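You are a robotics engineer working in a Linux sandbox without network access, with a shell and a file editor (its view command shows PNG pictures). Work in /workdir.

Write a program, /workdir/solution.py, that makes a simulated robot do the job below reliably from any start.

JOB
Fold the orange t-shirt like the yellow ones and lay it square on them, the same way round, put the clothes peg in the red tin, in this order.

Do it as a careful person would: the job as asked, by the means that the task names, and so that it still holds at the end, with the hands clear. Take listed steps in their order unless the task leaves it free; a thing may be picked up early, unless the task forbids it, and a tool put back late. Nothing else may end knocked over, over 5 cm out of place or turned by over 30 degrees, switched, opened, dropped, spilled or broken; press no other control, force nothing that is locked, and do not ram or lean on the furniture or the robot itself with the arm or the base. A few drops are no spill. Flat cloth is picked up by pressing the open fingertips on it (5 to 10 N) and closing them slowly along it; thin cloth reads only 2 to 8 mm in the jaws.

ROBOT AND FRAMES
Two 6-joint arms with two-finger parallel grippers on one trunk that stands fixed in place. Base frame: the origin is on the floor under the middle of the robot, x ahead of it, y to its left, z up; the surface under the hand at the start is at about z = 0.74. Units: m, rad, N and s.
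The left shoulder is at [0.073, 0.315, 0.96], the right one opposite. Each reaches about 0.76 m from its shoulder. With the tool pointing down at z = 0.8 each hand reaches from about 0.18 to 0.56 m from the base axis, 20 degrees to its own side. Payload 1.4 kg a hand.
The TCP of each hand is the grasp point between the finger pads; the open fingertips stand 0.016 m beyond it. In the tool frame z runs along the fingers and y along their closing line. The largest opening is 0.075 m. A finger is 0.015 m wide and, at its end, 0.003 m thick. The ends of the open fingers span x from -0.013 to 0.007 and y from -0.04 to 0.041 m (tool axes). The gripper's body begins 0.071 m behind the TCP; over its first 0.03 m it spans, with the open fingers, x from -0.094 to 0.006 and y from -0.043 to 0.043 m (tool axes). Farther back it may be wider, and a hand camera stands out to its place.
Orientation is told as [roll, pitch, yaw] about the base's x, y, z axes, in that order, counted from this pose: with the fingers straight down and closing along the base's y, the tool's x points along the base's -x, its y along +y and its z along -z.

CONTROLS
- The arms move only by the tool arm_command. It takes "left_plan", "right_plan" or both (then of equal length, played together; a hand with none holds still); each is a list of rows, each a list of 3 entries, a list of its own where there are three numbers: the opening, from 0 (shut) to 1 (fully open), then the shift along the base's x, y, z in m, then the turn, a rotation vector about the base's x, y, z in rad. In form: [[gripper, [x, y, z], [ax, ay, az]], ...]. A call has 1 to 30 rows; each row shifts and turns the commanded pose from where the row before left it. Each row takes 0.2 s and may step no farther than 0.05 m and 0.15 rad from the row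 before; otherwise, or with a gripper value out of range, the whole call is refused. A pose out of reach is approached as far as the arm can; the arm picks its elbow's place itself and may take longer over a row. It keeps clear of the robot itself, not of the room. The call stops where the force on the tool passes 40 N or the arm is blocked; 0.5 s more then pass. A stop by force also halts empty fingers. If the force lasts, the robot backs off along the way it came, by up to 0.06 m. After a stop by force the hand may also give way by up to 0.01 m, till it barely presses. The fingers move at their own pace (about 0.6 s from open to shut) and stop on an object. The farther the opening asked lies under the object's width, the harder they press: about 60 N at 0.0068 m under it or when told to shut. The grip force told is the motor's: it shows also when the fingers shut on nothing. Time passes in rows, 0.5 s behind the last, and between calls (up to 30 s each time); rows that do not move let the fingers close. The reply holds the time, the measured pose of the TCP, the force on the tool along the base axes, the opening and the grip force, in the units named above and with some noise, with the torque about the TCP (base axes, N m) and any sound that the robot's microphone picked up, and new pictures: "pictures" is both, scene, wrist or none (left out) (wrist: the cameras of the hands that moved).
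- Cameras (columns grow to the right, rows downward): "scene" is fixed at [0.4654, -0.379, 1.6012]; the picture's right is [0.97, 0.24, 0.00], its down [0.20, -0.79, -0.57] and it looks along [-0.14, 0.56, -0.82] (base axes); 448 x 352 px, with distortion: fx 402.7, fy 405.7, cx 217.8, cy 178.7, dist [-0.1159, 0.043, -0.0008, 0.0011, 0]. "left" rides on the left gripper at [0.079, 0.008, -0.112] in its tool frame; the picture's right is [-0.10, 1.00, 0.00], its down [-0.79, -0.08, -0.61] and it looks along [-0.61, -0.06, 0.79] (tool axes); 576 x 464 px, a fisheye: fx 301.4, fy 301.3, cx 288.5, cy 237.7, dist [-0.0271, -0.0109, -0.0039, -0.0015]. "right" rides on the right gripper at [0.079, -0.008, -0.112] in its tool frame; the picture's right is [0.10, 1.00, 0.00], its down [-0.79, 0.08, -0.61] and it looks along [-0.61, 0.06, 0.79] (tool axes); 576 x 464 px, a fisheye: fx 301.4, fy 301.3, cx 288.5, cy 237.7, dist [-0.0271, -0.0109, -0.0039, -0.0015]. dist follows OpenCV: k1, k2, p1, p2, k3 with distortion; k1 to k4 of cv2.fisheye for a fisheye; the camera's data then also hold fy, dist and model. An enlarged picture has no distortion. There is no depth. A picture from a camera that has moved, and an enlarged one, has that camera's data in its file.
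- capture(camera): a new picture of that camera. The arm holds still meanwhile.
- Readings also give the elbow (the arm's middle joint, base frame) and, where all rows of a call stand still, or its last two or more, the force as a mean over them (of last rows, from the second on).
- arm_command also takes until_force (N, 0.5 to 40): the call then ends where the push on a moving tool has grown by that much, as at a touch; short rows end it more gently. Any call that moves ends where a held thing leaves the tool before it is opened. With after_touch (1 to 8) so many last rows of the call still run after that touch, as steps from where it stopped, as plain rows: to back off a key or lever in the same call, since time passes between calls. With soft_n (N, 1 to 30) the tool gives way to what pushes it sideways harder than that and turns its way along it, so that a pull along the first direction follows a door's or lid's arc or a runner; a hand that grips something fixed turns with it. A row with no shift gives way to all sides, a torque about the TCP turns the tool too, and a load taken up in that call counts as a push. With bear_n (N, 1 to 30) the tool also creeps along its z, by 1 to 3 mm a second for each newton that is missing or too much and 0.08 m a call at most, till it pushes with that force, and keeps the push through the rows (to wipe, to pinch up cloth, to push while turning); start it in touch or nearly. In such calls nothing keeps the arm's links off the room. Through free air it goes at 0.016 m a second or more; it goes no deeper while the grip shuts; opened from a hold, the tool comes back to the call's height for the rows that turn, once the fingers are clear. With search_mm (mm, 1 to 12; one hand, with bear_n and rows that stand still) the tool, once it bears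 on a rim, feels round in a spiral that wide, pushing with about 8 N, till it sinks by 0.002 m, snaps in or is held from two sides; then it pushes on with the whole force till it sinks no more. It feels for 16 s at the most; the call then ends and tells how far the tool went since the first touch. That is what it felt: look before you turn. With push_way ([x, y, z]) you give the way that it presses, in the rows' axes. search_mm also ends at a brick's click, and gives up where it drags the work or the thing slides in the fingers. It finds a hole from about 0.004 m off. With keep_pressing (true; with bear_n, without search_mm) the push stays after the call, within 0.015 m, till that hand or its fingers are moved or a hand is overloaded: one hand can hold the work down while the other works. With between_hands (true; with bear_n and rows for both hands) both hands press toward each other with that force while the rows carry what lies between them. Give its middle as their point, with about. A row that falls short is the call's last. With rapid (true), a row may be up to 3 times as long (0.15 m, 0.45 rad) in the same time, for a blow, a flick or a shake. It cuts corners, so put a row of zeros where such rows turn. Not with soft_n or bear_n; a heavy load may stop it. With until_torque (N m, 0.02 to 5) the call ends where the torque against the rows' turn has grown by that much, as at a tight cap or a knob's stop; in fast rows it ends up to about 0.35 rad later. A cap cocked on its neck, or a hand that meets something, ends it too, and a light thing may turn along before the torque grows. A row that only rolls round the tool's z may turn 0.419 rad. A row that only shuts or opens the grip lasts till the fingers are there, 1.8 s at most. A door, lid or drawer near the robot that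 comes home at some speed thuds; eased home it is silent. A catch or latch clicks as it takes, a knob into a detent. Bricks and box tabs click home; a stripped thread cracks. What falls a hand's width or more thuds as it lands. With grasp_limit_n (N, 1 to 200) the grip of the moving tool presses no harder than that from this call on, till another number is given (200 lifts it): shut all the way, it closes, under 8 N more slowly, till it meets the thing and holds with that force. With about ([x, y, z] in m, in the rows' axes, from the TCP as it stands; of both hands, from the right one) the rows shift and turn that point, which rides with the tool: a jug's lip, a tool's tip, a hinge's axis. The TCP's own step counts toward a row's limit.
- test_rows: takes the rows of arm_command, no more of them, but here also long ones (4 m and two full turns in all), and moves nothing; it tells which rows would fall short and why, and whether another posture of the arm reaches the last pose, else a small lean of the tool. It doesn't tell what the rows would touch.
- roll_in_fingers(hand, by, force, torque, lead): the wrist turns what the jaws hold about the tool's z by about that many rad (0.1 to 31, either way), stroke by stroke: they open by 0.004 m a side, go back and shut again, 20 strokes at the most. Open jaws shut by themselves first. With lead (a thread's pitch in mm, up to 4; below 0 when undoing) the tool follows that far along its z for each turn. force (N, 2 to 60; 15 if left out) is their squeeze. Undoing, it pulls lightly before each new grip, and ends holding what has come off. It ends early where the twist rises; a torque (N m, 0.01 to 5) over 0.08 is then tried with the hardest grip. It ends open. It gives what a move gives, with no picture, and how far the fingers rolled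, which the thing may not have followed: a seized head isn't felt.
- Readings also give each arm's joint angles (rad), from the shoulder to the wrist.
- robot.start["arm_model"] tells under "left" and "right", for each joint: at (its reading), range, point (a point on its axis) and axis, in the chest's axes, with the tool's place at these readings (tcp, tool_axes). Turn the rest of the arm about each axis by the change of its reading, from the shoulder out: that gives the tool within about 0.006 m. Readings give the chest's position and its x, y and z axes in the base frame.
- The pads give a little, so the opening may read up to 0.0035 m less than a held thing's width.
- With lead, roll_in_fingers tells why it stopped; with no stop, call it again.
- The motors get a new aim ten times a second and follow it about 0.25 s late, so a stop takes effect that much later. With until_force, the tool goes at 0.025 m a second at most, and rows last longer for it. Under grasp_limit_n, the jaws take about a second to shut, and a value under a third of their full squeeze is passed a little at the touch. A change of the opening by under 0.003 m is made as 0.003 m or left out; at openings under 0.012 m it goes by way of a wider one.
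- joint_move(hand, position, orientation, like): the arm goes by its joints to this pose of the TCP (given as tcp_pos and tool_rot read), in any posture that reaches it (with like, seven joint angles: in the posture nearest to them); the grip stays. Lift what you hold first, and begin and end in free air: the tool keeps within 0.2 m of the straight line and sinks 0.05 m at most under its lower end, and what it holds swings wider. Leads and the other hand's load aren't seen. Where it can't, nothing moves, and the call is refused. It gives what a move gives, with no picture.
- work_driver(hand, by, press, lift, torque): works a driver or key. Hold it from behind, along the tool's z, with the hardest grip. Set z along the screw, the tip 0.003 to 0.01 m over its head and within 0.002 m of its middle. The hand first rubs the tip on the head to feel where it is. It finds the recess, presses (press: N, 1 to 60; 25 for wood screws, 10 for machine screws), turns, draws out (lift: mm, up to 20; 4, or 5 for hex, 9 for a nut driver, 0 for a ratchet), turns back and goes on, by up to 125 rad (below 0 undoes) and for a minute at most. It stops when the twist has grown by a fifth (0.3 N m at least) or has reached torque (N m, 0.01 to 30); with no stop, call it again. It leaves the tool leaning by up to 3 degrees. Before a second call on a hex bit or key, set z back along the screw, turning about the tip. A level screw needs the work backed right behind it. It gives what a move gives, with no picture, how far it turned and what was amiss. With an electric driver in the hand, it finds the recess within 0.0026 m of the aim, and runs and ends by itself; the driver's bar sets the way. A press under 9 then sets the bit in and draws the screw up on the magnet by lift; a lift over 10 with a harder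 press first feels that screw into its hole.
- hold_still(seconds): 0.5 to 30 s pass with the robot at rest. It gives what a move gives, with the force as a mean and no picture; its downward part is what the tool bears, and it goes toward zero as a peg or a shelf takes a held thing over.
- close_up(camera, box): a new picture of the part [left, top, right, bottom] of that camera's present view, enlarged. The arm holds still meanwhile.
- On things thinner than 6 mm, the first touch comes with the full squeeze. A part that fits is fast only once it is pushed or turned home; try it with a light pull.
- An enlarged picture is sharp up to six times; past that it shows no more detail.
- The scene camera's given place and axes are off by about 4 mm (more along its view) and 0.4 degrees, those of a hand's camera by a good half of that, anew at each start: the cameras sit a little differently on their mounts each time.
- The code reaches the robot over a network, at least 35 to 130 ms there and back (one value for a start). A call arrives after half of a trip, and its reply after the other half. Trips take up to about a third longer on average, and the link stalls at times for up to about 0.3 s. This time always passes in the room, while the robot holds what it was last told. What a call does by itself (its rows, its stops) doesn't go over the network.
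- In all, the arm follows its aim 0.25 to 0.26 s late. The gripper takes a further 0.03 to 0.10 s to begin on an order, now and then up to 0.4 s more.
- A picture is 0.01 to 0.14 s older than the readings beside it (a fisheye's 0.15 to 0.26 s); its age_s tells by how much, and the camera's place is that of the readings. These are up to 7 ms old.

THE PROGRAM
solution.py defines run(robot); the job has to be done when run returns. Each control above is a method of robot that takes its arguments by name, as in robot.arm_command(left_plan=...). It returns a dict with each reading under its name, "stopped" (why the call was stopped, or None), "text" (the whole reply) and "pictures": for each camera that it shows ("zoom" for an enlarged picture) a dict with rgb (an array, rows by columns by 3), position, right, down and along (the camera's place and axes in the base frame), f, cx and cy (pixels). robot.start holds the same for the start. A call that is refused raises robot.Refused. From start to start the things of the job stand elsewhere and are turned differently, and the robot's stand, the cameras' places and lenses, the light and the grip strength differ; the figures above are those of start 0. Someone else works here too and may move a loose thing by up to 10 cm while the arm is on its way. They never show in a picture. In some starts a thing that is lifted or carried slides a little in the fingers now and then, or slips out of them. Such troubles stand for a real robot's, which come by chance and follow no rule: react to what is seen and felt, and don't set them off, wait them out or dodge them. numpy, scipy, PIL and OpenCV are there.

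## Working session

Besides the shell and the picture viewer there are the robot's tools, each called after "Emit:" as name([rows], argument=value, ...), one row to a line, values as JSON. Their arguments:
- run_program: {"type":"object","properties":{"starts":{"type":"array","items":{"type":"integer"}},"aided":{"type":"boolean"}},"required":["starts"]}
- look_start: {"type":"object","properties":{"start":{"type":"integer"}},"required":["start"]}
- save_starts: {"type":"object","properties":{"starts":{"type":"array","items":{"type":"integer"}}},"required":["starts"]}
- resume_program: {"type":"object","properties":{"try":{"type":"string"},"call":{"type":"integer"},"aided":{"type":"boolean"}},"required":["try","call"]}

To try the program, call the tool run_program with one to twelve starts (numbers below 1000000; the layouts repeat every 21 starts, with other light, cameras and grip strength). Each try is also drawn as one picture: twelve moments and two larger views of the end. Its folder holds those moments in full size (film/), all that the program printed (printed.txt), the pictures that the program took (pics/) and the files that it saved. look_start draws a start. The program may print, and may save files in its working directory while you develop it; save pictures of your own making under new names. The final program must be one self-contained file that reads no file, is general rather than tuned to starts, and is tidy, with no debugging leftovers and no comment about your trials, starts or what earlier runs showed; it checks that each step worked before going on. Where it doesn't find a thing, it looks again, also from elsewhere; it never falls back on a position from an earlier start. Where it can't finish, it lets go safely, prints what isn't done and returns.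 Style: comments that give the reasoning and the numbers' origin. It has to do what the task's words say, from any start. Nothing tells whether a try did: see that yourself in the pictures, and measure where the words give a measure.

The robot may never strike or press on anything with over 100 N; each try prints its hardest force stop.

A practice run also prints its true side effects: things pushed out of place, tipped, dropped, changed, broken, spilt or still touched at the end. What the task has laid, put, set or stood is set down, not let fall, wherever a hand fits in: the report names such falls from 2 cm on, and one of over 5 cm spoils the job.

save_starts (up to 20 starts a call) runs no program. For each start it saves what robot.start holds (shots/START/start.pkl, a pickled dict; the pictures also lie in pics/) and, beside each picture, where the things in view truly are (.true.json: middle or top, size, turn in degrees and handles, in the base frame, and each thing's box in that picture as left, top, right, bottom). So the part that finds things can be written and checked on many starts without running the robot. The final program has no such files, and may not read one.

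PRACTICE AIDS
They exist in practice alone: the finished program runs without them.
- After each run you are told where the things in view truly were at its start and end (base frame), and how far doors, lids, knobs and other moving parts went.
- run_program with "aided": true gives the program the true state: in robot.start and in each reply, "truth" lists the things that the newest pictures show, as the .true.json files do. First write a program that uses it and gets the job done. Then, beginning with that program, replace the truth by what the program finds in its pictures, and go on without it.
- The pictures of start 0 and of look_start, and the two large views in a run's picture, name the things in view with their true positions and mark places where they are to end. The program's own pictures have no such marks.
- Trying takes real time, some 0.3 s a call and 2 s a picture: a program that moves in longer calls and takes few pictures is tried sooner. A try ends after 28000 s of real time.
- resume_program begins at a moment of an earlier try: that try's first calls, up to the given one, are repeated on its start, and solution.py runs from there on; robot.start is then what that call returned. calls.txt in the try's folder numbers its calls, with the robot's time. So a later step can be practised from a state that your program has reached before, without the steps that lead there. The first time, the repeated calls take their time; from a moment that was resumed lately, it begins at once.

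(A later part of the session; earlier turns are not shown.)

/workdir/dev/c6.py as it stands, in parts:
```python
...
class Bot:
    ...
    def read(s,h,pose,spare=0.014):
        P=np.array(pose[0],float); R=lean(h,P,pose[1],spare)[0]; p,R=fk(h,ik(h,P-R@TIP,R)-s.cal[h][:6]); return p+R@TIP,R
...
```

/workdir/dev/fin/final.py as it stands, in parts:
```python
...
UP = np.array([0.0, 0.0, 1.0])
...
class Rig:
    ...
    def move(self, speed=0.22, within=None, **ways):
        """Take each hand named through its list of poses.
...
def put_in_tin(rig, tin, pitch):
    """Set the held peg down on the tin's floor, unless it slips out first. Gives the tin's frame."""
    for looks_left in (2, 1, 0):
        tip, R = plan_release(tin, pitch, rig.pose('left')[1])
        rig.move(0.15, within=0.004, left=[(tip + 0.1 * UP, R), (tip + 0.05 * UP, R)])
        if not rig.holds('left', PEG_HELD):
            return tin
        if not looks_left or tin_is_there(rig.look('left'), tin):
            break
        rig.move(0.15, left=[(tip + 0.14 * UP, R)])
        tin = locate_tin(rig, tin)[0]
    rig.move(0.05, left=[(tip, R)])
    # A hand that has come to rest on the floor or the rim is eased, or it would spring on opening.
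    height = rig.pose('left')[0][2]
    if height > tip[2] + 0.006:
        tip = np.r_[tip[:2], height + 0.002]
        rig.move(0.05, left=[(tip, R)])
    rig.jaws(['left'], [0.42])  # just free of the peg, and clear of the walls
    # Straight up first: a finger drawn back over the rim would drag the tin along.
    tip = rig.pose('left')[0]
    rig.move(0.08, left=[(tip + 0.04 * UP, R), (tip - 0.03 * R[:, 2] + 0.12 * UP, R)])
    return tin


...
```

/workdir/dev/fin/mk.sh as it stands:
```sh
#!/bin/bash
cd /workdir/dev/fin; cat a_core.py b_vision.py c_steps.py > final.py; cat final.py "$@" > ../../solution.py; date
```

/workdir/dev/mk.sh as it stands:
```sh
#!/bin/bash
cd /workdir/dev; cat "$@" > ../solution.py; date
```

```bash
cd /workdir/dev/fin; python3 - <<'E'
s=open('c_steps.py').read()
a="""    rig.move(0.05, left=[(tip, R)])
    # A hand that has come to rest"""
b="""    rig.move(0.05, left=[(tip - 0.004 * UP, R)])    # coming down slowly, the arm stops 4 mm short
    # A hand that has come to rest"""
assert s.count(a)==1
open('c_steps.py','w').write(s.replace(a,b))
E
./mk.sh; ls /workdir/runs/036_start399 /workdir/runs/036_start399/pics /workdir/runs/036_start399/film; cat /workdir/runs/036_start399/printed.txt | head; sed -n '739,1020p' final.py
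```

```text
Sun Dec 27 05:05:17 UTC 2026
/workdir/runs/036_start399:
calls.txt
film
film.png
kept.pkl
log.txt
pics
printed.txt
solution.py
truth0.pkl
truth1.pkl

/workdir/runs/036_start399/film:
00_0s.png
01_18s.png
02_33s.png
03_54s.png
04_72s.png
05_94s.png
06_111s.png
07_137s.png
08_157s.png
09_184s.png
10_204s.png
11_221s.png

/workdir/runs/036_start399/pics:
000_left.json
000_left.png
000_right.json
000_right.png
000_scene.json
000_scene.png
002_zoom.json
002_zoom.png
006_right.json
006_right.png
009_right.json
009_right.png
013_right.json
013_right.png
017_right.json
017_right.png
020_right.json
020_right.png
026_left.json
026_left.png
029_left.json
029_left.png
033_left.json
033_left.png
036_left.json
036_left.png
040_left.json
040_left.png
044_left.json
044_left.png
054_right.json
054_right.png
068_zoom.json
068_zoom.png
072_left.json
072_left.png
076_right.json
076_right.png
086_zoom.json
086_zoom.png
104_left.json
104_left.png
105_zoom.json
105_zoom.png
109_left.json
109_left.png
110_zoom.json
110_zoom.png
113_left.json
113_left.png
116_left.json
116_left.png
127_left.json
127_left.png
132_zoom.json
132_zoom.png
136_left.json
136_left.png
138_scene.json
138_scene.png
The shirt is on the pile and the peg is in the tin.

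# Parked, the hands are beside the table and out of the scene camera's way. They go there and come
# back by way of GATE, over the table and above the railing, whose top is at z = 0.89.
PARK = {'left': (np.array([0.2, 0.55, 1.0]), tool(1.0)), 'right': (np.array([0.22, -0.52, 0.93]), tool(-0.9))}
GATE = {'left': (np.array([0.33, 0.3, 1.0]), tool()), 'right': (np.array([0.35, -0.3, 0.95]), tool())}
# A raster of the table within the left arm's reach, one view of its camera apart.
RASTER = [Frame((x, y)) for y in (0.28, 0.05) for x in (0.5, 0.68, 0.32)]


def parked(rig, hand):
    return np.linalg.norm(rig.pose(hand)[0] - PARK[hand][0]) < 0.06


def park(rig, aside=0 * UP):
    """Draw the hands up, first a little aside if asked, and take them out of the way."""
    ways = {}
    for hand in HANDS:
        if not parked(rig, hand):
            tip, R = rig.pose(hand)
            above = np.r_[(tip + aside)[:2], max(0.9, tip[2] + 0.05)]
            ways[hand] = [(tip + aside + 0.04 * UP, R), (above, R), GATE[hand], PARK[hand]]
    if ways:
        rig.move(**ways)


def let_go(rig):
    """Lower whatever is held until it rests, open the fingers and park."""
    for _ in range(2):  # a touch of one hand ends the call for both
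        ways = {}
        for hand in HANDS:
            tip, R = rig.pose(hand)
            room = (tip + hand_points(0) @ R.T)[:, 2].min() - TABLE - 0.015
            if rig.grip[hand] == 0 and room > 0.015:
                ways[hand] = [rig.as_read(hand, (tip - room * UP, R))]
        if ways:
            rig.follow(ways, 0.1, 0.014, until_force=10)
    shut = [hand for hand in HANDS if rig.grip[hand] == 0]
    if shut:
        rig.jaws(shut, [0.42])
    park(rig)


def vantage(hand, target, distance, yaw=None):
    """A pose whose camera looks down on a point from about this distance, clear of the fingers."""
    way = target - BASE[hand]
    outward = bearing(way)
    yaw = outward if yaw is None else np.clip(yaw, outward - 1.8, outward + 1.8)
    # At this height an upright tool reaches 0.42 m out; what lies beyond is seen at a slant.
    tip = target + (distance + LENS[2]) * UP - max(0, level_length(way) - 0.42) * heading(outward)
    pitch = 0.0
    for _ in range(5):
        # The view is free from the tool's axis to the fingers, 32 degrees off it: aim in between.
        R = lean(hand, tip, tool(yaw, pitch), 0.018)
        x, _, z = (target - tip) @ R - LENS
        pitch += np.arctan2(-x, z) - 0.23
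    return tip, R


def look_from(rig, hand, pose):
    rig.move(**{hand: [GATE[hand], pose] if parked(rig, hand) and hand == 'right' else [pose]})
    return rig.look(hand)


def locate(rig, name, fit, view, leads):
    """Find a thing with the left hand's camera: where the leads say, else all over the table.

    fit(pic, frame) seeks it near a frame, and view(frame) is the pose to look from. Gives the
    thing's frame and the picture.
    """
    for lead in leads + RASTER:
        for _ in range(2):
            pic = look_from(rig, 'left', view(lead))
            found = fit(pic, lead)
            if found.misfit > ROUGH:
                break
            if found.misfit < GOOD and level_length(found.frame.origin - lead.origin) < 0.08:
                return found.frame, pic
            lead = found.frame
    raise Stuck(f'{name} is not to be seen')


def pinch(rig, opening, least, thickness=0.0, **poses):
    """Pinch up cloth at these poses and raise it by 2 cm; True if every hand holds some.

    A hand that has less than least between its fingers tries again, pressing harder. Friction adds
    some 3 N to the force aimed for, which makes it the 5 to 10 N that cloth needs.
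    """
    rig.grip.update(dict.fromkeys(poses, opening))
    todo = poses
    for force in (4.5, 6.0, 7.5):
        def raised(height):
            return {hand: (tip + height * UP, R) for hand, (tip, R) in todo.items()}

        if any(rig.grip[hand] == 0 for hand in todo):
            rig.jaws(todo, [opening])
        # Coming straight down sets every joint's friction the way that the press expects it.
        high, low = raised(0.04 + thickness), raised(0.02 + thickness)
        rig.move(0.15, **{hand: [high[hand], high[hand], low[hand]] for hand in todo})
        rig.press(force, **raised(0.004 + thickness / 2))
        # The jaws close by 4 mm a row. A ridge of cloth that gives way between them can end the call.
        if not rig.jaws(todo, [*np.arange(opening - 0.05, 0.15, -0.05), 0, 0, 0], sink=0.0001):
            rig.jaws(todo, [0, 0, 0])
        rig.move(0.1, **{hand: [pose] for hand, pose in raised(0.02).items()})
        todo = {hand: pose for hand, pose in todo.items() if rig.width(hand) < least}
        if not todo:
            break
    return all(rig.holds(hand, SOME_CLOTH) for hand in poses)


def check_cloth_held(rig):
    if not all(rig.holds(hand, SOME_CLOTH) for hand in HANDS):
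        raise Stuck('the shirt has slipped out of the fingers')


# ------------------------------------------------------------------- folding the shirt's sides under

# What cloth reads in the jaws: the front alone 1.9 mm, front and back 2.6 mm or more, the strip 5 to 8.5.
SOME_CLOTH, BOTH_LAYERS, ALL_LAYERS = 0.001, 0.00245, 0.004
# The pinches, as u and v on the shirt: 3 cm inside hem and shoulder seam, and half the pile's width
# from the middle, less the 7 mm that the round of the fold adds.
HEM, SHOULDER = np.array([0.03, 0.086]), np.array([0.40, 0.086])
# Where the pinched line is laid down: clear of the pile, and with the whole swing within reach.
BENCH = Frame((0.30, 0.085), np.radians(-18))
# Views for the calibration: x, y and height from the shirt's middle, then yaw and pitch in degrees.
# They differ in every joint, so that each joint's error shows, and resemble the working poses.
VIEWS = {'right': [(-0.05, 0.045, 0.2, -80, 15), (-0.02, 0, 0.2, 0, 0), (0.09, 0.115, 0.16, 20, 35),
                   (-0.04, -0.075, 0.15, 72, 40), (-0.12, 0.195, 0.2, 70, 15)],
         'left': [(-0.05, 0, 0.2, 60, 10), (-0.17, 0.095, 0.15, 0, -6), (0, 0.125, 0.2, -90, 5),
                  (0, 0.195, 0.15, -108, 38), (-0.19, 0.29, 0.2, -85, 25)]}


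def find_shirt(rig):
    """The flat shirt's frame: from the scene camera, else from either hand's, high over the table."""
    found = fit_shirt(rig.overview((0.15, 0.8), (-0.5, 0.2)))
    for hand, y in (('right', -0.2), ('left', 0.0)):
        if found.misfit > GOOD:
            found = fit_shirt(look_from(rig, hand, vantage(hand, np.array([0.45, y, TABLE]), 0.46)))
            park(rig)
    if found.misfit > GOOD:
        raise Stuck('the orange shirt is not to be seen lying flat')
    return found.frame


def calibrate(rig, shirt):
    """Find both arms' errors from views of the shirt. Gives its frame as they see it, or None."""
    pics = []
    rig.grip = dict.fromkeys(HANDS, NARROW)
    for hand, views in VIEWS.items():
        way = [GATE[hand]]
        for x, y, height, yaw, pitch in views:
            tip = shirt.at(0.23, 0, height) + [x, y, 0]
            outward = bearing(tip - BASE[hand])
            R = tool(np.clip(np.radians(yaw), outward - 1.7, outward + 1.7), np.radians(pitch))
            rig.move(**{hand: way + [(tip, R)]})
            pics.append(rig.look(hand))
            way = []
        if hand == 'right':
            rig.move(right=[GATE[hand], PARK[hand]])
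    solution = solve_errors(pics, shirt)
    if solution is None:
        return None
    rig.errors, shirt = solution
    return shirt


def shoulder_pose(shirt):
    """The right hand's most upright pose at the shoulder pinch, with its jaws closing across the shirt."""
    tip = shirt.at(*SHOULDER)
    outward = bearing(tip - BASE['right'])
    # Heading straight outward reaches farthest; start halfway between that and the shirt's direction.
    shares, pitches = combinations(np.arange(0, 1.01, 0.1), np.arange(0.3, 1.3, 0.03))
    twists = shares * (outward - shirt.angle) / 2
    options = np.array(list(map(tool, (outward + shirt.angle) / 2 + twists, pitches)))
    beyond = strain_rising('right', tip, options, 0.018, 0.04)
    return tip, options[np.argmin(pitches + 0.7 * abs(twists) + 1e4 * beyond)]


def take_up(rig, shirt):
    """Pinch the hem with the left hand and the shoulder with the right. False if that has failed."""
    opening = 0.55  # 41 mm gather both layers, yet use up little of the shirt's width
    rig.grip = dict.fromkeys(HANDS, opening)
    # The left hand goes to look at the hem's corner; the right one waits beside the shoulder.
    left = [(np.array([0.32, 0.15, 0.95]), tool(-0.5)), (shirt.at(0.06, 0.09, 0.12), tool(shirt.angle, -0.2))]
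    right = [(np.array([0.38, -0.4, 0.93]), tool(-0.3, 0.3)), (np.array([0.5, -0.32, 0.9]), tool(0, 0.5))]
    rig.move(0.24, left=left, right=right)
    seen = match(rig.look('left'), SHIRT, shirt, (0.03, 0.05), 0.25, 0.03, steps(0.06, 0.01), 0.055, pull=0.1)
    hem = seen.frame.at(*HEM)
    if seen.misfit > ROUGH or level_length(hem - shirt.at(*HEM)) > 0.02:
        return False
    # Near the robot the fingers point back at it, so that the camera stays clear of the plate.
    pitch = np.interp(hem[0], [0.19, 0.28], [-0.45, -0.15])
    if not pinch(rig, opening, BOTH_LAYERS, left=(hem, tool(shirt.angle, pitch))):
        return False

    # Beyond 0.62 m the right hand lies too flat to pinch, so the left draws the shirt nearer, as far
    # as the plate allows. It then rolls its body outward, to make room for the right arm.
    draw = 0.0
    while (level_length(shirt.at(*SHOULDER) - draw * shirt.u - BASE['right']) > 0.62
           and hem[0] - draw * shirt.u[0] > 0.23):
        draw += 0.005
    rig.move(0.1, left=[(hem - draw * shirt.u + 0.025 * UP, tool(shirt.angle - 0.05, -0.3, -0.1)),
                        (hem - (draw - 0.012) * shirt.u + 0.035 * UP, tool(shirt.angle - 0.1, -0.3, -0.6))])
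    shirt = shirt.moved(-draw, 0)

    # Pinching and drawing shift and turn the cloth, by up to 5 cm here, so the shoulder is measured anew.
    tip, R = shoulder_pose(shirt)
    pic = look_from(rig, 'right', (tip + 0.14 * UP - 0.03 * shirt.v, R))
    seen = match(pic, SHIRT, shirt, (0.39, 0.06), 0.2, 0.05, steps(0.2, 0.02), 0.022, pull=0.1)
    shoulder = seen.frame.at(*SHOULDER)
    if seen.misfit > ROUGH or level_length(shoulder - tip) > 0.065:
        return False
    shirt = Frame(shoulder, shirt.angle).moved(*-SHOULDER)
    return pinch(rig, opening, BOTH_LAYERS, right=shoulder_pose(shirt))


def lay_on_sides(rig):
    """Lift the pinched shirt and lay it down on both its sides. Gives about where the strip lies."""
    hem, shoulder = (rig.pose(hand)[0] for hand in HANDS)
    start, angle = Frame((hem + shoulder) / 2).origin, bearing(shoulder - hem)
    # The 0.37 m of cloth between the pinches are drawn taut, so that the fold comes out straight.
    length = max(np.linalg.norm(shoulder - hem), 0.365) + 0.008

    def line(middle, angle, rise, pitch, roll):
        """Both hands' poses; the shoulder is higher by rise. pitch and roll are the left hand's."""
        half = heading(angle) * np.sqrt(length ** 2 - rise ** 2) / 2 + rise / 2 * UP
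        return (middle - half, tool(angle, pitch, roll)), (middle + half, tool(angle + 0.25, 0.55))

    def over_bench(v, height, rise=0.0, roll=0.0):
        return line(BENCH.at(length / 2, v, height), BENCH.angle, rise, -0.25, roll)

    # With the shoulder at 0.355 m the right side hangs free: its sleeve reaches 0.325 m down.
    top = BENCH.at(length / 2 - 0.03, 0.045)
    lift = [line(start + (top - start) * k + (0.1 + 0.235 * k) * UP, angle + (BENCH.angle - angle) * k,
                 0.04 * k, -0.3 + 0.05 * k, -0.5 * (1 - k)) for k in (0.25, 0.5, 0.75, 1)]
    rig.move_both([line(start + [0, 0.01, 0.08], angle - 0.05, 0, -0.3, -0.55)] + lift, 0.15)
    check_cloth_held(rig)

    # Going down to the right lays the right side out on the table. The hands go farther sideways than
    # down, most of all as the sleeve lands, so that it trails flat to the left and does not buckle.
    # The turning point fixes the right fold: what still hangs there, and the round of the fold, become
    # the strip's top. The left hand rolls outward, out of the right arm's way.
    rig.move_both([line(top + 0.315 * UP, BENCH.angle, 0.04, -0.25, 0), over_bench(-0.025, 0.29, 0.03),
                   over_bench(-0.11, 0.225, 0.01, -0.3), over_bench(-0.191, 0.157, 0, -0.45)], 0.1)
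    check_cloth_held(rig)
    # Coming back lays the front over it, while the left side, hanging ahead, is swept underneath.
    rig.move_both([over_bench(-0.163, 0.151, 0, -0.35), over_bench(-0.077, 0.088, 0, -0.1),
                   over_bench(-0.02, 0.03), over_bench(0, 0.018)], 0.1)
    rig.jaws(HANDS, [0.35])
    park(rig, aside=0.015 * BENCH.v)
    return BENCH.moved(-HEM[0], -0.08)


def fold_sides(rig):
    """Fold the flat shirt into a strip, and give about where that lies."""
    rig.move(left=[PARK['left']], right=[PARK['right']])
    for _ in range(3):
        shirt = find_shirt(rig)
        if not rig.errors['left'].any():
            shirt = calibrate(rig, shirt)
        if shirt and take_up(rig, shirt):
            return lay_on_sides(rig)
        let_go(rig)
    raise Stuck('the shirt could not be taken up')


def measure_strip(rig, guess):
    """Check that the sides have gone under, and give the strip's frame and width."""
    for yaw, distance in ((guess.angle + np.pi / 2, 0.39), (guess.angle, 0.46)):
        found = fit_strip(look_from(rig, 'right', vantage('right', guess.at(0.21, 0), distance, yaw)), guess)
        if found:
            strip, length, width = found
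            # Still as long as the shirt, and as wide as the pile, each to within 4 cm.
            if abs(length - SHIRT.outline[:, 0].max()) < 0.04 and abs(width - PILE_SIZE[1]) < 0.04:
                return strip, width
    raise Stuck('the sides of the shirt have not folded under evenly')


# --------------------------------------------------------------- folding the strip onto the pile

TAUT = 0.004    # by this each hand moves out from its pinch, so that the fold stays straight
# The pinches lie this far to the left of the strip's middle. The right one then holds the outer
# flap, the shirt's right side, nearer to its free edge, so that its sleeve does not swing out.
```

Emit:
run_program(starts=[420,421,422,423,424,425,426,427,428,429,430,431])

```text
start 420: the program ran to its end; ended at 211 s after 111 calls; force stops 0; side effects: none; picture: runs/037_start420/film.png
truly, at the start (base frame, m): orange t-shirt middle [0.459, -0.08, 0.742], its own corners (two of the hem, then the upper outer ends) [[0.212, 0.061, 0.742], [0.246, -0.27, 0.742], [0.599, -0.319, 0.743], [0.547, 0.182, 0.743]], the middle of its top edge [0.661, -0.06, 0.742], 100% lying open; clothes peg middle [0.518, 0.334, 0.747], turned -96.0 degrees; peg tin top [0.615, 0.255, 0.744], turned -107.0 degrees; folded yellow t-shirt middle [0.304, 0.364, 0.771], turned -80.0 degrees; folded yellow t-shirt middle [0.318, 0.364, 0.75], turned -83.0 degrees; red tin middle [0.615, 0.255, 0.76], turned -107.0 degrees; porch post middle [0.32, -0.475, 0.764], turned -90.0 degrees; porch post middle [0.24, -0.475, 0.764], turned -90.0 degrees; chimney middle [0.42, -0.475, 0.759], turned -90.0 degrees
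truly, at the end (base frame, m): orange t-shirt middle [0.294, 0.366, 0.795], its own corners (two of the hem, then the upper outer ends) [[0.376, 0.401, 0.79], [0.398, 0.37, 0.786], [0.329, 0.411, 0.794], [0.353, 0.314, 0.802]], the middle of its top edge [0.409, 0.359, 0.787], 26% lying open; clothes peg middle [0.627, 0.248, 0.751], turned -106.0 degrees; peg tin top [0.615, 0.255, 0.744], turned -107.0 degrees; gable with a hole middle [0.245, -0.535, 0.777], turned 0.0 degrees; porch post middle [0.24, -0.475, 0.764], turned -90.0 degrees; porch post middle [0.32, -0.475, 0.764], turned -90.0 degrees; long plain log middle [0.245, -0.595, 0.75], turned 0.0 degrees; long green log middle [0.245, -0.645, 0.75], turned 0.0 degrees; plain gable middle [0.425, -0.535, 0.777], turned 0.0 degrees; long plain log middle [0.245, -0.695, 0.75], turned 0.0 degrees; chimney middle [0.42, -0.475, 0.759], turned -90.0 degrees; long green log middle [0.425, -0.595, 0.75], turned 0.0 degrees; long plain log middle [0.245, -0.745, 0.75], turned 0.0 degrees; long plain log middle [0.425, -0.645, 0.75], turned 0.0 degrees; long plain log middle [0.425, -0.695, 0.75], turned 0.0 degrees; folded yellow t-shirt middle [0.304, 0.364, 0.771], turned -80.0 degrees
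The shirt is on the pile and the peg is in the tin.

start 421: the program ran to its end; ended at 209 s after 109 calls; force stops 0; side effects: none; picture: runs/037_start421/film.png
truly, at the start (base frame, m): orange t-shirt middle [0.497, -0.113, 0.742], its own corners (two of the hem, then the upper outer ends) [[0.288, 0.081, 0.742], [0.247, -0.249, 0.742], [0.579, -0.377, 0.743], [0.642, 0.123, 0.743]], the middle of its top edge [0.698, -0.138, 0.742], 100% lying open; clothes peg middle [0.537, 0.368, 0.747], turned -89.0 degrees; peg tin top [0.653, 0.319, 0.744], turned -67.0 degrees; folded yellow t-shirt middle [0.341, 0.342, 0.771], turned -106.0 degrees; folded yellow t-shirt middle [0.348, 0.332, 0.75], turned -109.0 degrees
truly, at the end (base frame, m): orange t-shirt middle [0.335, 0.341, 0.796], its own corners (two of the hem, then the upper outer ends) [[0.442, 0.359, 0.791], [0.422, 0.297, 0.786], [0.388, 0.332, 0.798], [0.36, 0.274, 0.802]], the middle of its top edge [0.442, 0.305, 0.783], 27% lying open; clothes peg middle [0.669, 0.318, 0.751], turned -81.0 degrees; peg tin top [0.653, 0.319, 0.744], turned -67.0 degrees; porch post middle [0.29, -0.525, 0.764], turned -90.0 degrees; gable with a hole middle [0.295, -0.585, 0.777], turned 0.0 degrees; porch post middle [0.37, -0.525, 0.764], turned -90.0 degrees; long plain log middle [0.295, -0.645, 0.75], turned 0.0 degrees; long green log middle [0.295, -0.695, 0.75], turned 0.0 degrees; chimney middle [0.47, -0.525, 0.759], turned -90.0 degrees; long plain log middle [0.295, -0.745, 0.75], turned 0.0 degrees; plain gable middle [0.475, -0.585, 0.777], turned 0.0 degrees; long green log middle [0.475, -0.645, 0.75], turned 0.0 degrees; long plain log middle [0.295, -0.795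, 0.75], turned 0.0 degrees; folded yellow t-shirt middle [0.341, 0.342, 0.771], turned -106.0 degrees; long plain log middle [0.475, -0.695, 0.75], turned 0.0 degrees; folded yellow t-shirt middle [0.348, 0.332, 0.75], turned -109.0 degrees
The shirt is on the pile and the peg is in the tin.

start 422: the program ran to its end; ended at 209 s after 109 calls; force stops 0; side effects: none; picture: runs/037_start422/film.png
truly, at the start (base frame, m): orange t-shirt middle [0.44, -0.093, 0.742], its own corners (two of the hem, then the upper outer ends) [[0.171, 0.002, 0.742], [0.264, -0.318, 0.742], [0.621, -0.303, 0.743], [0.479, 0.181, 0.743]], the middle of its top edge [0.635, -0.036, 0.742], 100% lying open; clothes peg middle [0.53, 0.397, 0.747], turned 87.0 degrees; peg tin top [0.693, 0.199, 0.744], turned -83.0 degrees; folded yellow t-shirt middle [0.284, 0.352, 0.771], turned -89.0 degrees; folded yellow t-shirt middle [0.295, 0.344, 0.75], turned -92.0 degrees
truly, at the end (base frame, m): orange t-shirt middle [0.287, 0.35, 0.795], its own corners (two of the hem, then the upper outer ends) [[0.381, 0.385, 0.789], [0.386, 0.336, 0.786], [0.335, 0.393, 0.797], [0.332, 0.287, 0.803]], the middle of its top edge [0.393, 0.327, 0.783], 26% lying open; clothes peg middle [0.695, 0.19, 0.751], turned 66.0 degrees; peg tin top [0.693, 0.199, 0.744], turned -83.0 degrees; porch post middle [0.24, -0.525, 0.764], turned -90.0 degrees; gable with a hole middle [0.245, -0.585, 0.777], turned 0.0 degrees; porch post middle [0.32, -0.525, 0.764], turned -90.0 degrees; long plain log middle [0.245, -0.645, 0.75], turned 0.0 degrees; long green log middle [0.245, -0.695, 0.75], turned 0.0 degrees; chimney middle [0.42, -0.525, 0.759], turned -90.0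 degrees; plain gable middle [0.425, -0.585, 0.777], turned 0.0 degrees; long plain log middle [0.245, -0.745, 0.75], turned 0.0 degrees; long green log middle [0.425, -0.645, 0.75], turned 0.0 degrees; folded yellow t-shirt middle [0.284, 0.352, 0.771], turned -89.0 degrees; long plain log middle [0.425, -0.695, 0.75], turned 0.0 degrees; folded yellow t-shirt middle [0.295, 0.344, 0.75], turned -92.0 degrees; long plain log middle [0.245, -0.795, 0.75], turned 0.0 degrees
The shirt is on the pile and the peg is in the tin.

start 423: the program ran to its end; ended at 206 s after 109 calls; force stops 0; side effects: none; picture: runs/037_start423/film.png
truly, at the start (base frame, m): orange t-shirt middle [0.41, -0.187, 0.742], its own corners (two of the hem, then the upper outer ends) [[0.176, -0.024, 0.742], [0.181, -0.357, 0.742], [0.529, -0.437, 0.742], [0.521, 0.067, 0.743]], the middle of its top edge [0.613, -0.184, 0.742], 100% lying open; clothes peg middle [0.474, 0.278, 0.747], turned -90.0 degrees; peg tin top [0.592, 0.255, 0.744], turned -65.0 degrees; folded yellow t-shirt middle [0.292, 0.279, 0.771], turned -79.0 degrees; folded yellow t-shirt middle [0.305, 0.279, 0.75], turned -82.0 degrees; red tin middle [0.592, 0.255, 0.76], turned -65.0 degrees
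truly, at the end (base frame, m): orange t-shirt middle [0.295, 0.271, 0.796], its own corners (two of the hem, then the upper outer ends) [[0.382, 0.343, 0.786], [0.376, 0.27, 0.787], [0.349, 0.321, 0.798], [0.359, 0.229, 0.81]], the middle of its top edge [0.41, 0.273, 0.784], 27% lying open; clothes peg middle [0.603, 0.259, 0.751], turned -74.0 degrees; peg tin top [0.592, 0.255, 0.744], turned -65.0 degrees; porch post middle [0.24, -0.575, 0.764], turned -90.0 degrees; porch post middle [0.32, -0.575, 0.764], turned -90.0 degrees; gable with a hole middle [0.245, -0.635, 0.777], turned 0.0 degrees; long plain log middle [0.245, -0.695, 0.75], turned 0.0 degrees; chimney middle [0.42, -0.575, 0.759], turned -90.0 degrees; plain gable middle [0.425, -0.635, 0.777], turned 0.0 degrees; long green log middle [0.245, -0.745, 0.75], turned 0.0 degrees; long green log middle [0.425, -0.695, 0.75], turned 0.0 degrees; long plain log middle [0.245, -0.795, 0.75], turned 0.0 degrees; long plain log middle [0.425, -0.745, 0.75], turned 0.0 degrees; long plain log middle [0.245, -0.845, 0.75], turned 0.0 degrees; folded yellow t-shirt middle [0.292, 0.279, 0.771], turned -79.0 degrees; long plain log middle [0.425, -0.795, 0.75], turned 0.0 degrees
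The shirt is on the pile and the peg is in the tin.

start 424: the program ran to its end; ended at 230 s after 126 calls; force stops 0; side effects: none; picture: runs/037_start424/film.png
truly, at the start (base frame, m): orange t-shirt middle [0.492, -0.098, 0.742], its own corners (two of the hem, then the upper outer ends) [[0.234, 0.025, 0.742], [0.294, -0.303, 0.742], [0.65, -0.326, 0.743], [0.56, 0.171, 0.743]], the middle of its top edge [0.692, -0.062, 0.742], 100% lying open; clothes peg middle [0.515, 0.396, 0.747], turned -73.0 degrees; peg tin top [0.668, 0.339, 0.744], turned -112.0 degrees; folded yellow t-shirt middle [0.336, 0.309, 0.771], turned -88.0 degrees; folded yellow t-shirt middle [0.347, 0.302, 0.75], turned -90.0 degrees
truly, at the end (base frame, m): orange t-shirt middle [0.332, 0.312, 0.795], its own corners (two of the hem, then the upper outer ends) [[0.412, 0.327, 0.8], [0.419, 0.313, 0.794], [0.378, 0.375, 0.803], [0.405, 0.277, 0.803]], the middle of its top edge [0.447, 0.308, 0.783], 27% lying open; clothes peg middle [0.676, 0.328, 0.751], turned -124.0 degrees; peg tin top [0.668, 0.339, 0.744], turned -112.0 degrees; gable with a hole middle [0.295, -0.535, 0.777], turned 0.0 degrees; porch post middle [0.29, -0.475, 0.764], turned -90.0 degrees; long plain log middle [0.295, -0.595, 0.75], turned 0.0 degrees; long green log middle [0.295, -0.645, 0.75], turned 0.0 degrees; porch post middle [0.37, -0.475, 0.764], turned -90.0 degrees; long plain log middle [0.295, -0.695, 0.75], turned 0.0 degrees; long plain log middle [0.295, -0.745, 0.75], turned 0.0 degrees; plain gable middle [0.475, -0.535, 0.777], turned 0.0 degrees; chimney middle [0.47, -0.475, 0.759], turned -90.0 degrees; long green log middle [0.475, -0.595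, 0.75], turned 0.0 degrees; folded yellow t-shirt middle [0.336, 0.309, 0.771], turned -88.0 degrees; long plain log middle [0.475, -0.695, 0.75], turned 0.0 degrees; folded yellow t-shirt middle [0.347, 0.302, 0.75], turned -90.0 degrees
The shirt is on the pile and the peg is in the tin.

start 425: the program ran to its end; ended at 206 s after 111 calls; force stops 0; side effects: none; picture: runs/037_start425/film.png
truly, at the start (base frame, m): orange t-shirt middle [0.446, -0.208, 0.742], its own corners (two of the hem, then the upper outer ends) [[0.185, -0.092, 0.742], [0.253, -0.418, 0.742], [0.61, -0.431, 0.743], [0.507, 0.063, 0.743]], the middle of its top edge [0.645, -0.166, 0.742], 100% lying open; clothes peg middle [0.502, 0.163, 0.747], turned -103.0 degrees; peg tin top [0.635, 0.218, 0.744], turned -68.0 degrees; folded yellow t-shirt middle [0.286, 0.307, 0.771], turned -95.0 degrees; folded yellow t-shirt middle [0.295, 0.294, 0.75], turned -98.0 degrees
truly, at the end (base frame, m): orange t-shirt middle [0.286, 0.305, 0.795], its own corners (two of the hem, then the upper outer ends) [[0.403, 0.364, 0.79], [0.392, 0.273, 0.787], [0.317, 0.315, 0.796], [0.319, 0.245, 0.804]], the middle of its top edge [0.393, 0.309, 0.79], 26% lying open; clothes peg middle [0.636, 0.223, 0.751], turned -84.0 degrees; peg tin top [0.635, 0.218, 0.744], turned -68.0 degrees; porch post middle [0.24, -0.575, 0.764], turned -90.0 degrees; porch post middle [0.32, -0.575, 0.764], turned -90.0 degrees; gable with a hole middle [0.245, -0.635, 0.777], turned 0.0 degrees; chimney middle [0.42, -0.575, 0.759], turned -90.0 degrees; long plain log middle [0.245, -0.695, 0.75], turned 0.0 degrees; plain gable middle [0.425, -0.635, 0.777], turned 0.0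 degrees; long green log middle [0.245, -0.745, 0.75], turned 0.0 degrees; long green log middle [0.425, -0.695, 0.75], turned 0.0 degrees; long plain log middle [0.245, -0.795, 0.75], turned 0.0 degrees; long plain log middle [0.425, -0.745, 0.75], turned 0.0 degrees; folded yellow t-shirt middle [0.286, 0.307, 0.771], turned -95.0 degrees; folded yellow t-shirt middle [0.295, 0.294, 0.75], turned -98.0 degrees; long plain log middle [0.245, -0.845, 0.75], turned 0.0 degrees
The shirt is on the pile and the peg is in the tin.

start 426: the program ran to its end; ended at 207 s after 113 calls; force stops 0; side effects: none; picture: runs/037_start426/film.png
truly, at the start (base frame, m): orange t-shirt middle [0.45, -0.177, 0.742], its own corners (two of the hem, then the upper outer ends) [[0.209, -0.025, 0.742], [0.229, -0.357, 0.742], [0.58, -0.421, 0.743], [0.549, 0.082, 0.743]], the middle of its top edge [0.653, -0.164, 0.742], 100% lying open; clothes peg middle [0.486, 0.206, 0.747], turned -89.0 degrees; peg tin top [0.637, 0.212, 0.744], turned -99.0 degrees; folded yellow t-shirt middle [0.305, 0.282, 0.771], turned -82.0 degrees; folded yellow t-shirt middle [0.319, 0.281, 0.75], turned -84.0 degrees
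truly, at the end (base frame, m): orange t-shirt middle [0.309, 0.278, 0.795], its own corners (two of the hem, then the upper outer ends) [[0.388, 0.307, 0.792], [0.399, 0.257, 0.786], [0.372, 0.322, 0.794], [0.377, 0.25, 0.8]], the middle of its top edge [0.424, 0.297, 0.779], 28% lying open; clothes peg middle [0.664, 0.203, 0.751], turned -101.0 degrees; peg tin top [0.637, 0.212, 0.744], turned -99.0 degrees; porch post middle [0.24, -0.575, 0.764], turned -90.0 degrees; porch post middle [0.32, -0.575, 0.764], turned -90.0 degrees; gable with a hole middle [0.245, -0.635, 0.777], turned 0.0 degrees; long plain log middle [0.245, -0.695, 0.75], turned 0.0 degrees; chimney middle [0.42, -0.575, 0.759], turned -90.0 degrees; plain gable middle [0.425, -0.635, 0.777], turned 0.0 degrees; long green log middle [0.245, -0.745, 0.75], turned 0.0 degrees; long green log middle [0.425, -0.695, 0.75], turned 0.0 degrees; long plain log middle [0.245, -0.795, 0.75], turned 0.0 degrees; long plain log middle [0.425, -0.745, 0.75], turned 0.0 degrees; long plain log middle [0.245, -0.845, 0.75], turned 0.0 degrees; folded yellow t-shirt middle [0.305, 0.282, 0.771], turned -82.0 degrees; long plain log middle [0.425, -0.795, 0.75], turned 0.0 degrees
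The shirt is on the pile and the peg is in the tin.

start 427: the program ran to its end; ended at 213 s after 109 calls; force stops 0; side effects: none; picture: runs/037_start427/film.png
truly, at the start (base frame, m): orange t-shirt middle [0.46, -0.157, 0.742], its own corners (two of the hem, then the upper outer ends) [[0.235, 0.017, 0.742], [0.223, -0.315, 0.742], [0.566, -0.413, 0.743], [0.583, 0.091, 0.742]], the middle of its top edge [0.663, -0.164, 0.742], 100% lying open; clothes peg middle [0.524, 0.334, 0.747], turned -87.0 degrees; peg tin top [0.736, 0.279, 0.744], turned -86.0 degrees; folded yellow t-shirt middle [0.356, 0.293, 0.771], turned -84.0 degrees; folded yellow t-shirt middle [0.369, 0.291, 0.75], turned -86.0 degrees
truly, at the end (base frame, m): orange t-shirt middle [0.354, 0.291, 0.796], its own corners (two of the hem, then the upper outer ends) [[0.429, 0.336, 0.791], [0.431, 0.302, 0.792], [0.395, 0.309, 0.786], [0.411, 0.234, 0.802]], the middle of its top edge [0.468, 0.293, 0.783], 27% lying open; clothes peg middle [0.752, 0.273, 0.751], turned -89.0 degrees; peg tin top [0.736, 0.279, 0.744], turned -86.0 degrees; porch post middle [0.29, -0.525, 0.764], turned -90.0 degrees; gable with a hole middle [0.295, -0.585, 0.777], turned 0.0 degrees; porch post middle [0.37, -0.525, 0.764], turned -90.0 degrees; long plain log middle [0.295, -0.645, 0.75], turned 0.0 degrees; long green log middle [0.295, -0.695, 0.75], turned 0.0 degrees; long plain log middle [0.295, -0.745, 0.75], turned 0.0 degrees; chimney middle [0.47, -0.525, 0.759], turned -90.0 degrees; plain gable middle [0.475, -0.585, 0.777], turned 0.0 degrees; long plain log middle [0.295, -0.795, 0.75], turned 0.0 degrees; long plain log middle [0.475, -0.695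, 0.75], turned 0.0 degrees; folded yellow t-shirt middle [0.356, 0.293, 0.771], turned -84.0 degrees; long plain log middle [0.475, -0.745, 0.75], turned 0.0 degrees; folded yellow t-shirt middle [0.369, 0.291, 0.75], turned -86.0 degrees
The shirt is on the pile and the peg is in the tin.

start 428: the program ran to its end; ended at 213 s after 110 calls; force stops 0; side effects: none; picture: runs/037_start428/film.png
truly, at the start (base frame, m): orange t-shirt middle [0.458, -0.14, 0.742], its own corners (two of the hem, then the upper outer ends) [[0.218, 0.014, 0.742], [0.236, -0.318, 0.742], [0.586, -0.386, 0.743], [0.559, 0.118, 0.743]], the middle of its top edge [0.661, -0.129, 0.742], 100% lying open; clothes peg middle [0.554, 0.269, 0.747], turned -76.0 degrees; peg tin top [0.667, 0.286, 0.744], turned -72.0 degrees; folded yellow t-shirt middle [0.347, 0.293, 0.771], turned -92.0 degrees; folded yellow t-shirt middle [0.357, 0.283, 0.75], turned -94.0 degrees
truly, at the end (base frame, m): orange t-shirt middle [0.339, 0.285, 0.796], its own corners (two of the hem, then the upper outer ends) [[0.411, 0.302, 0.798], [0.418, 0.272, 0.786], [0.389, 0.298, 0.792], [0.396, 0.227, 0.804]], the middle of its top edge [0.453, 0.268, 0.783], 26% lying open; clothes peg middle [0.668, 0.28, 0.751], turned -88.0 degrees; peg tin top [0.666, 0.286, 0.744], turned -72.0 degrees; porch post middle [0.29, -0.525, 0.764], turned -90.0 degrees; gable with a hole middle [0.295, -0.585, 0.777], turned 0.0 degrees; porch post middle [0.37, -0.525, 0.764], turned -90.0 degrees; long plain log middle [0.295, -0.645, 0.75], turned 0.0 degrees; long green log middle [0.295, -0.695, 0.75], turned 0.0 degrees; long plain log middle [0.295, -0.745, 0.75], turned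 0.0 degrees; chimney middle [0.47, -0.525, 0.759], turned -90.0 degrees; plain gable middle [0.475, -0.585, 0.777], turned 0.0 degrees; long plain log middle [0.295, -0.795, 0.75], turned 0.0 degrees; long plain log middle [0.475, -0.695, 0.75], turned 0.0 degrees; long plain log middle [0.475, -0.745, 0.75], turned 0.0 degrees; folded yellow t-shirt middle [0.347, 0.293, 0.771], turned -92.0 degrees; folded yellow t-shirt middle [0.357, 0.283, 0.75], turned -94.0 degrees
The shirt is on the pile and the peg is in the tin.

start 429: the program ran to its end; ended at 223 s after 109 calls; force stops 0; side effects: none; picture: runs/037_start429/film.png
truly, at the start (base frame, m): orange t-shirt middle [0.428, -0.172, 0.742], its own corners (two of the hem, then the upper outer ends) [[0.189, -0.017, 0.742], [0.205, -0.349, 0.742], [0.554, -0.418, 0.743], [0.53, 0.086, 0.743]], the middle of its top edge [0.631, -0.162, 0.742], 100% lying open; clothes peg middle [0.514, 0.224, 0.747], turned -95.0 degrees; peg tin top [0.643, 0.215, 0.744], turned -57.0 degrees; folded yellow t-shirt middle [0.304, 0.319, 0.771], turned -83.0 degrees; folded yellow t-shirt middle [0.317, 0.317, 0.75], turned -86.0 degrees
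truly, at the end (base frame, m): orange t-shirt middle [0.303, 0.328, 0.796], its own corners (two of the hem, then the upper outer ends) [[0.365, 0.353, 0.786], [0.407, 0.304, 0.787], [0.375, 0.356, 0.793], [0.367, 0.29, 0.808]], the middle of its top edge [0.415, 0.323, 0.783], 28% lying open; clothes peg middle [0.651, 0.212, 0.751], turned -79.0 degrees; peg tin top [0.643, 0.215, 0.744], turned -57.0 degrees; porch post middle [0.24, -0.525, 0.764], turned -90.0 degrees; gable with a hole middle [0.245, -0.585, 0.777], turned 0.0 degrees; porch post middle [0.32, -0.525, 0.764], turned -90.0 degrees; long plain log middle [0.245, -0.645, 0.75], turned 0.0 degrees; long green log middle [0.245, -0.695, 0.75], turned 0.0 degrees; chimney middle [0.42, -0.525, 0.759], turned -90.0 degrees; plain gable middle [0.425, -0.585, 0.777], turned 0.0 degrees; long plain log middle [0.245, -0.745, 0.75], turned 0.0 degrees; long green log middle [0.425, -0.645, 0.75], turned 0.0 degrees; long plain log middle [0.245, -0.795, 0.75], turned 0.0 degrees; long plain log middle [0.425, -0.695, 0.75], turned 0.0 degrees; folded yellow t-shirt middle [0.304, 0.319, 0.771], turned -83.0 degrees; long plain log middle [0.425, -0.745, 0.75], turned 0.0 degrees
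The shirt is on the pile and the peg is in the tin.

start 430: the program ran to its end; ended at 219 s after 110 calls; force stops 0; side effects: none; picture: runs/037_start430/film.png
truly, at the start (base frame, m): orange t-shirt middle [0.43, -0.207, 0.742], its own corners (two of the hem, then the upper outer ends) [[0.182, -0.066, 0.742], [0.218, -0.397, 0.742], [0.571, -0.446, 0.743], [0.517, 0.056, 0.743]], the middle of its top edge [0.632, -0.186, 0.742], 100% lying open; clothes peg middle [0.485, 0.236, 0.747], turned -95.0 degrees; peg tin top [0.586, 0.319, 0.744], turned -68.0 degrees; folded yellow t-shirt middle [0.291, 0.293, 0.771], turned -96.0 degrees; folded yellow t-shirt middle [0.3, 0.279, 0.75], turned -98.0 degrees; red tin middle [0.586, 0.319, 0.76], turned -68.0 degrees
truly, at the end (base frame, m): orange t-shirt middle [0.279, 0.301, 0.795], its own corners (two of the hem, then the upper outer ends) [[0.357, 0.317, 0.797], [0.366, 0.271, 0.79], [0.338, 0.313, 0.787], [0.333, 0.258, 0.8]], the middle of its top edge [0.392, 0.277, 0.783], 28% lying open; clothes peg middle [0.598, 0.32, 0.751], turned -83.0 degrees; peg tin top [0.586, 0.319, 0.744], turned -68.0 degrees; porch post middle [0.24, -0.575, 0.764], turned -90.0 degrees; gable with a hole middle [0.245, -0.635, 0.777], turned 0.0 degrees; porch post middle [0.32, -0.575, 0.764], turned -90.0 degrees; long plain log middle [0.245, -0.695, 0.75], turned 0.0 degrees; chimney middle [0.42, -0.575, 0.759], turned -90.0 degrees; long green log middle [0.245, -0.745, 0.75], turned 0.0 degrees; long plain log middle [0.245, -0.795, 0.75], turned 0.0 degrees; long green log middle [0.425, -0.695, 0.75], turned 0.0 degrees; folded yellow t-shirt middle [0.291, 0.293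, 0.771], turned -96.0 degrees; long plain log middle [0.425, -0.745, 0.75], turned 0.0 degrees; long plain log middle [0.245, -0.845, 0.75], turned 0.0 degrees; folded yellow t-shirt middle [0.3, 0.279, 0.75], turned -98.0 degrees; long plain log middle [0.425, -0.795, 0.75], turned 0.0 degrees
The shirt is on the pile and the peg is in the tin.

start 431: the program ran to its end; ended at 210 s after 109 calls; force stops 0; side effects: none; picture: runs/037_start431/film.png
truly, at the start (base frame, m): orange t-shirt middle [0.503, -0.158, 0.742], its own corners (two of the hem, then the upper outer ends) [[0.224, -0.1, 0.742], [0.358, -0.404, 0.742], [0.709, -0.343, 0.743], [0.506, 0.119, 0.743]], the middle of its top edge [0.688, -0.077, 0.742], 100% lying open; clothes peg middle [0.539, 0.258, 0.747], turned -83.0 degrees; peg tin top [0.679, 0.31, 0.744], turned -94.0 degrees; folded yellow t-shirt middle [0.314, 0.307, 0.771], turned -93.0 degrees; folded yellow t-shirt middle [0.324, 0.296, 0.75], turned -95.0 degrees; red tin middle [0.679, 0.31, 0.76], turned -94.0 degrees
truly, at the end (base frame, m): orange t-shirt middle [0.309, 0.305, 0.796], its own corners (two of the hem, then the upper outer ends) [[0.392, 0.329, 0.789], [0.378, 0.284, 0.792], [0.368, 0.303, 0.787], [0.365, 0.246, 0.803]], the middle of its top edge [0.428, 0.306, 0.782], 27% lying open; clothes peg middle [0.695, 0.311, 0.751], turned -96.0 degrees; peg tin top [0.679, 0.31, 0.744], turned -94.0 degrees; porch post middle [0.29, -0.525, 0.764], turned -90.0 degrees; gable with a hole middle [0.295, -0.585, 0.777], turned 0.0 degrees; porch post middle [0.37, -0.525, 0.764], turned -90.0 degrees; long plain log middle [0.295, -0.645, 0.75], turned 0.0 degrees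; long green log middle [0.295, -0.695, 0.75], turned 0.0 degrees; long plain log middle [0.295, -0.745, 0.75], turned 0.0 degrees; chimney middle [0.47, -0.525, 0.759], turned -90.0 degrees; plain gable middle [0.475, -0.585, 0.777], turned 0.0 degrees; long plain log middle [0.295, -0.795, 0.75], turned 0.0 degrees; folded yellow t-shirt middle [0.314, 0.307, 0.771], turned -93.0 degrees; long plain log middle [0.475, -0.695, 0.75], turned 0.0 degrees; folded yellow t-shirt middle [0.324, 0.296, 0.75], turned -95.0 degrees; long plain log middle [0.475, -0.745, 0.75], turned 0.0 degrees
The shirt is on the pile and the peg is in the tin.
```

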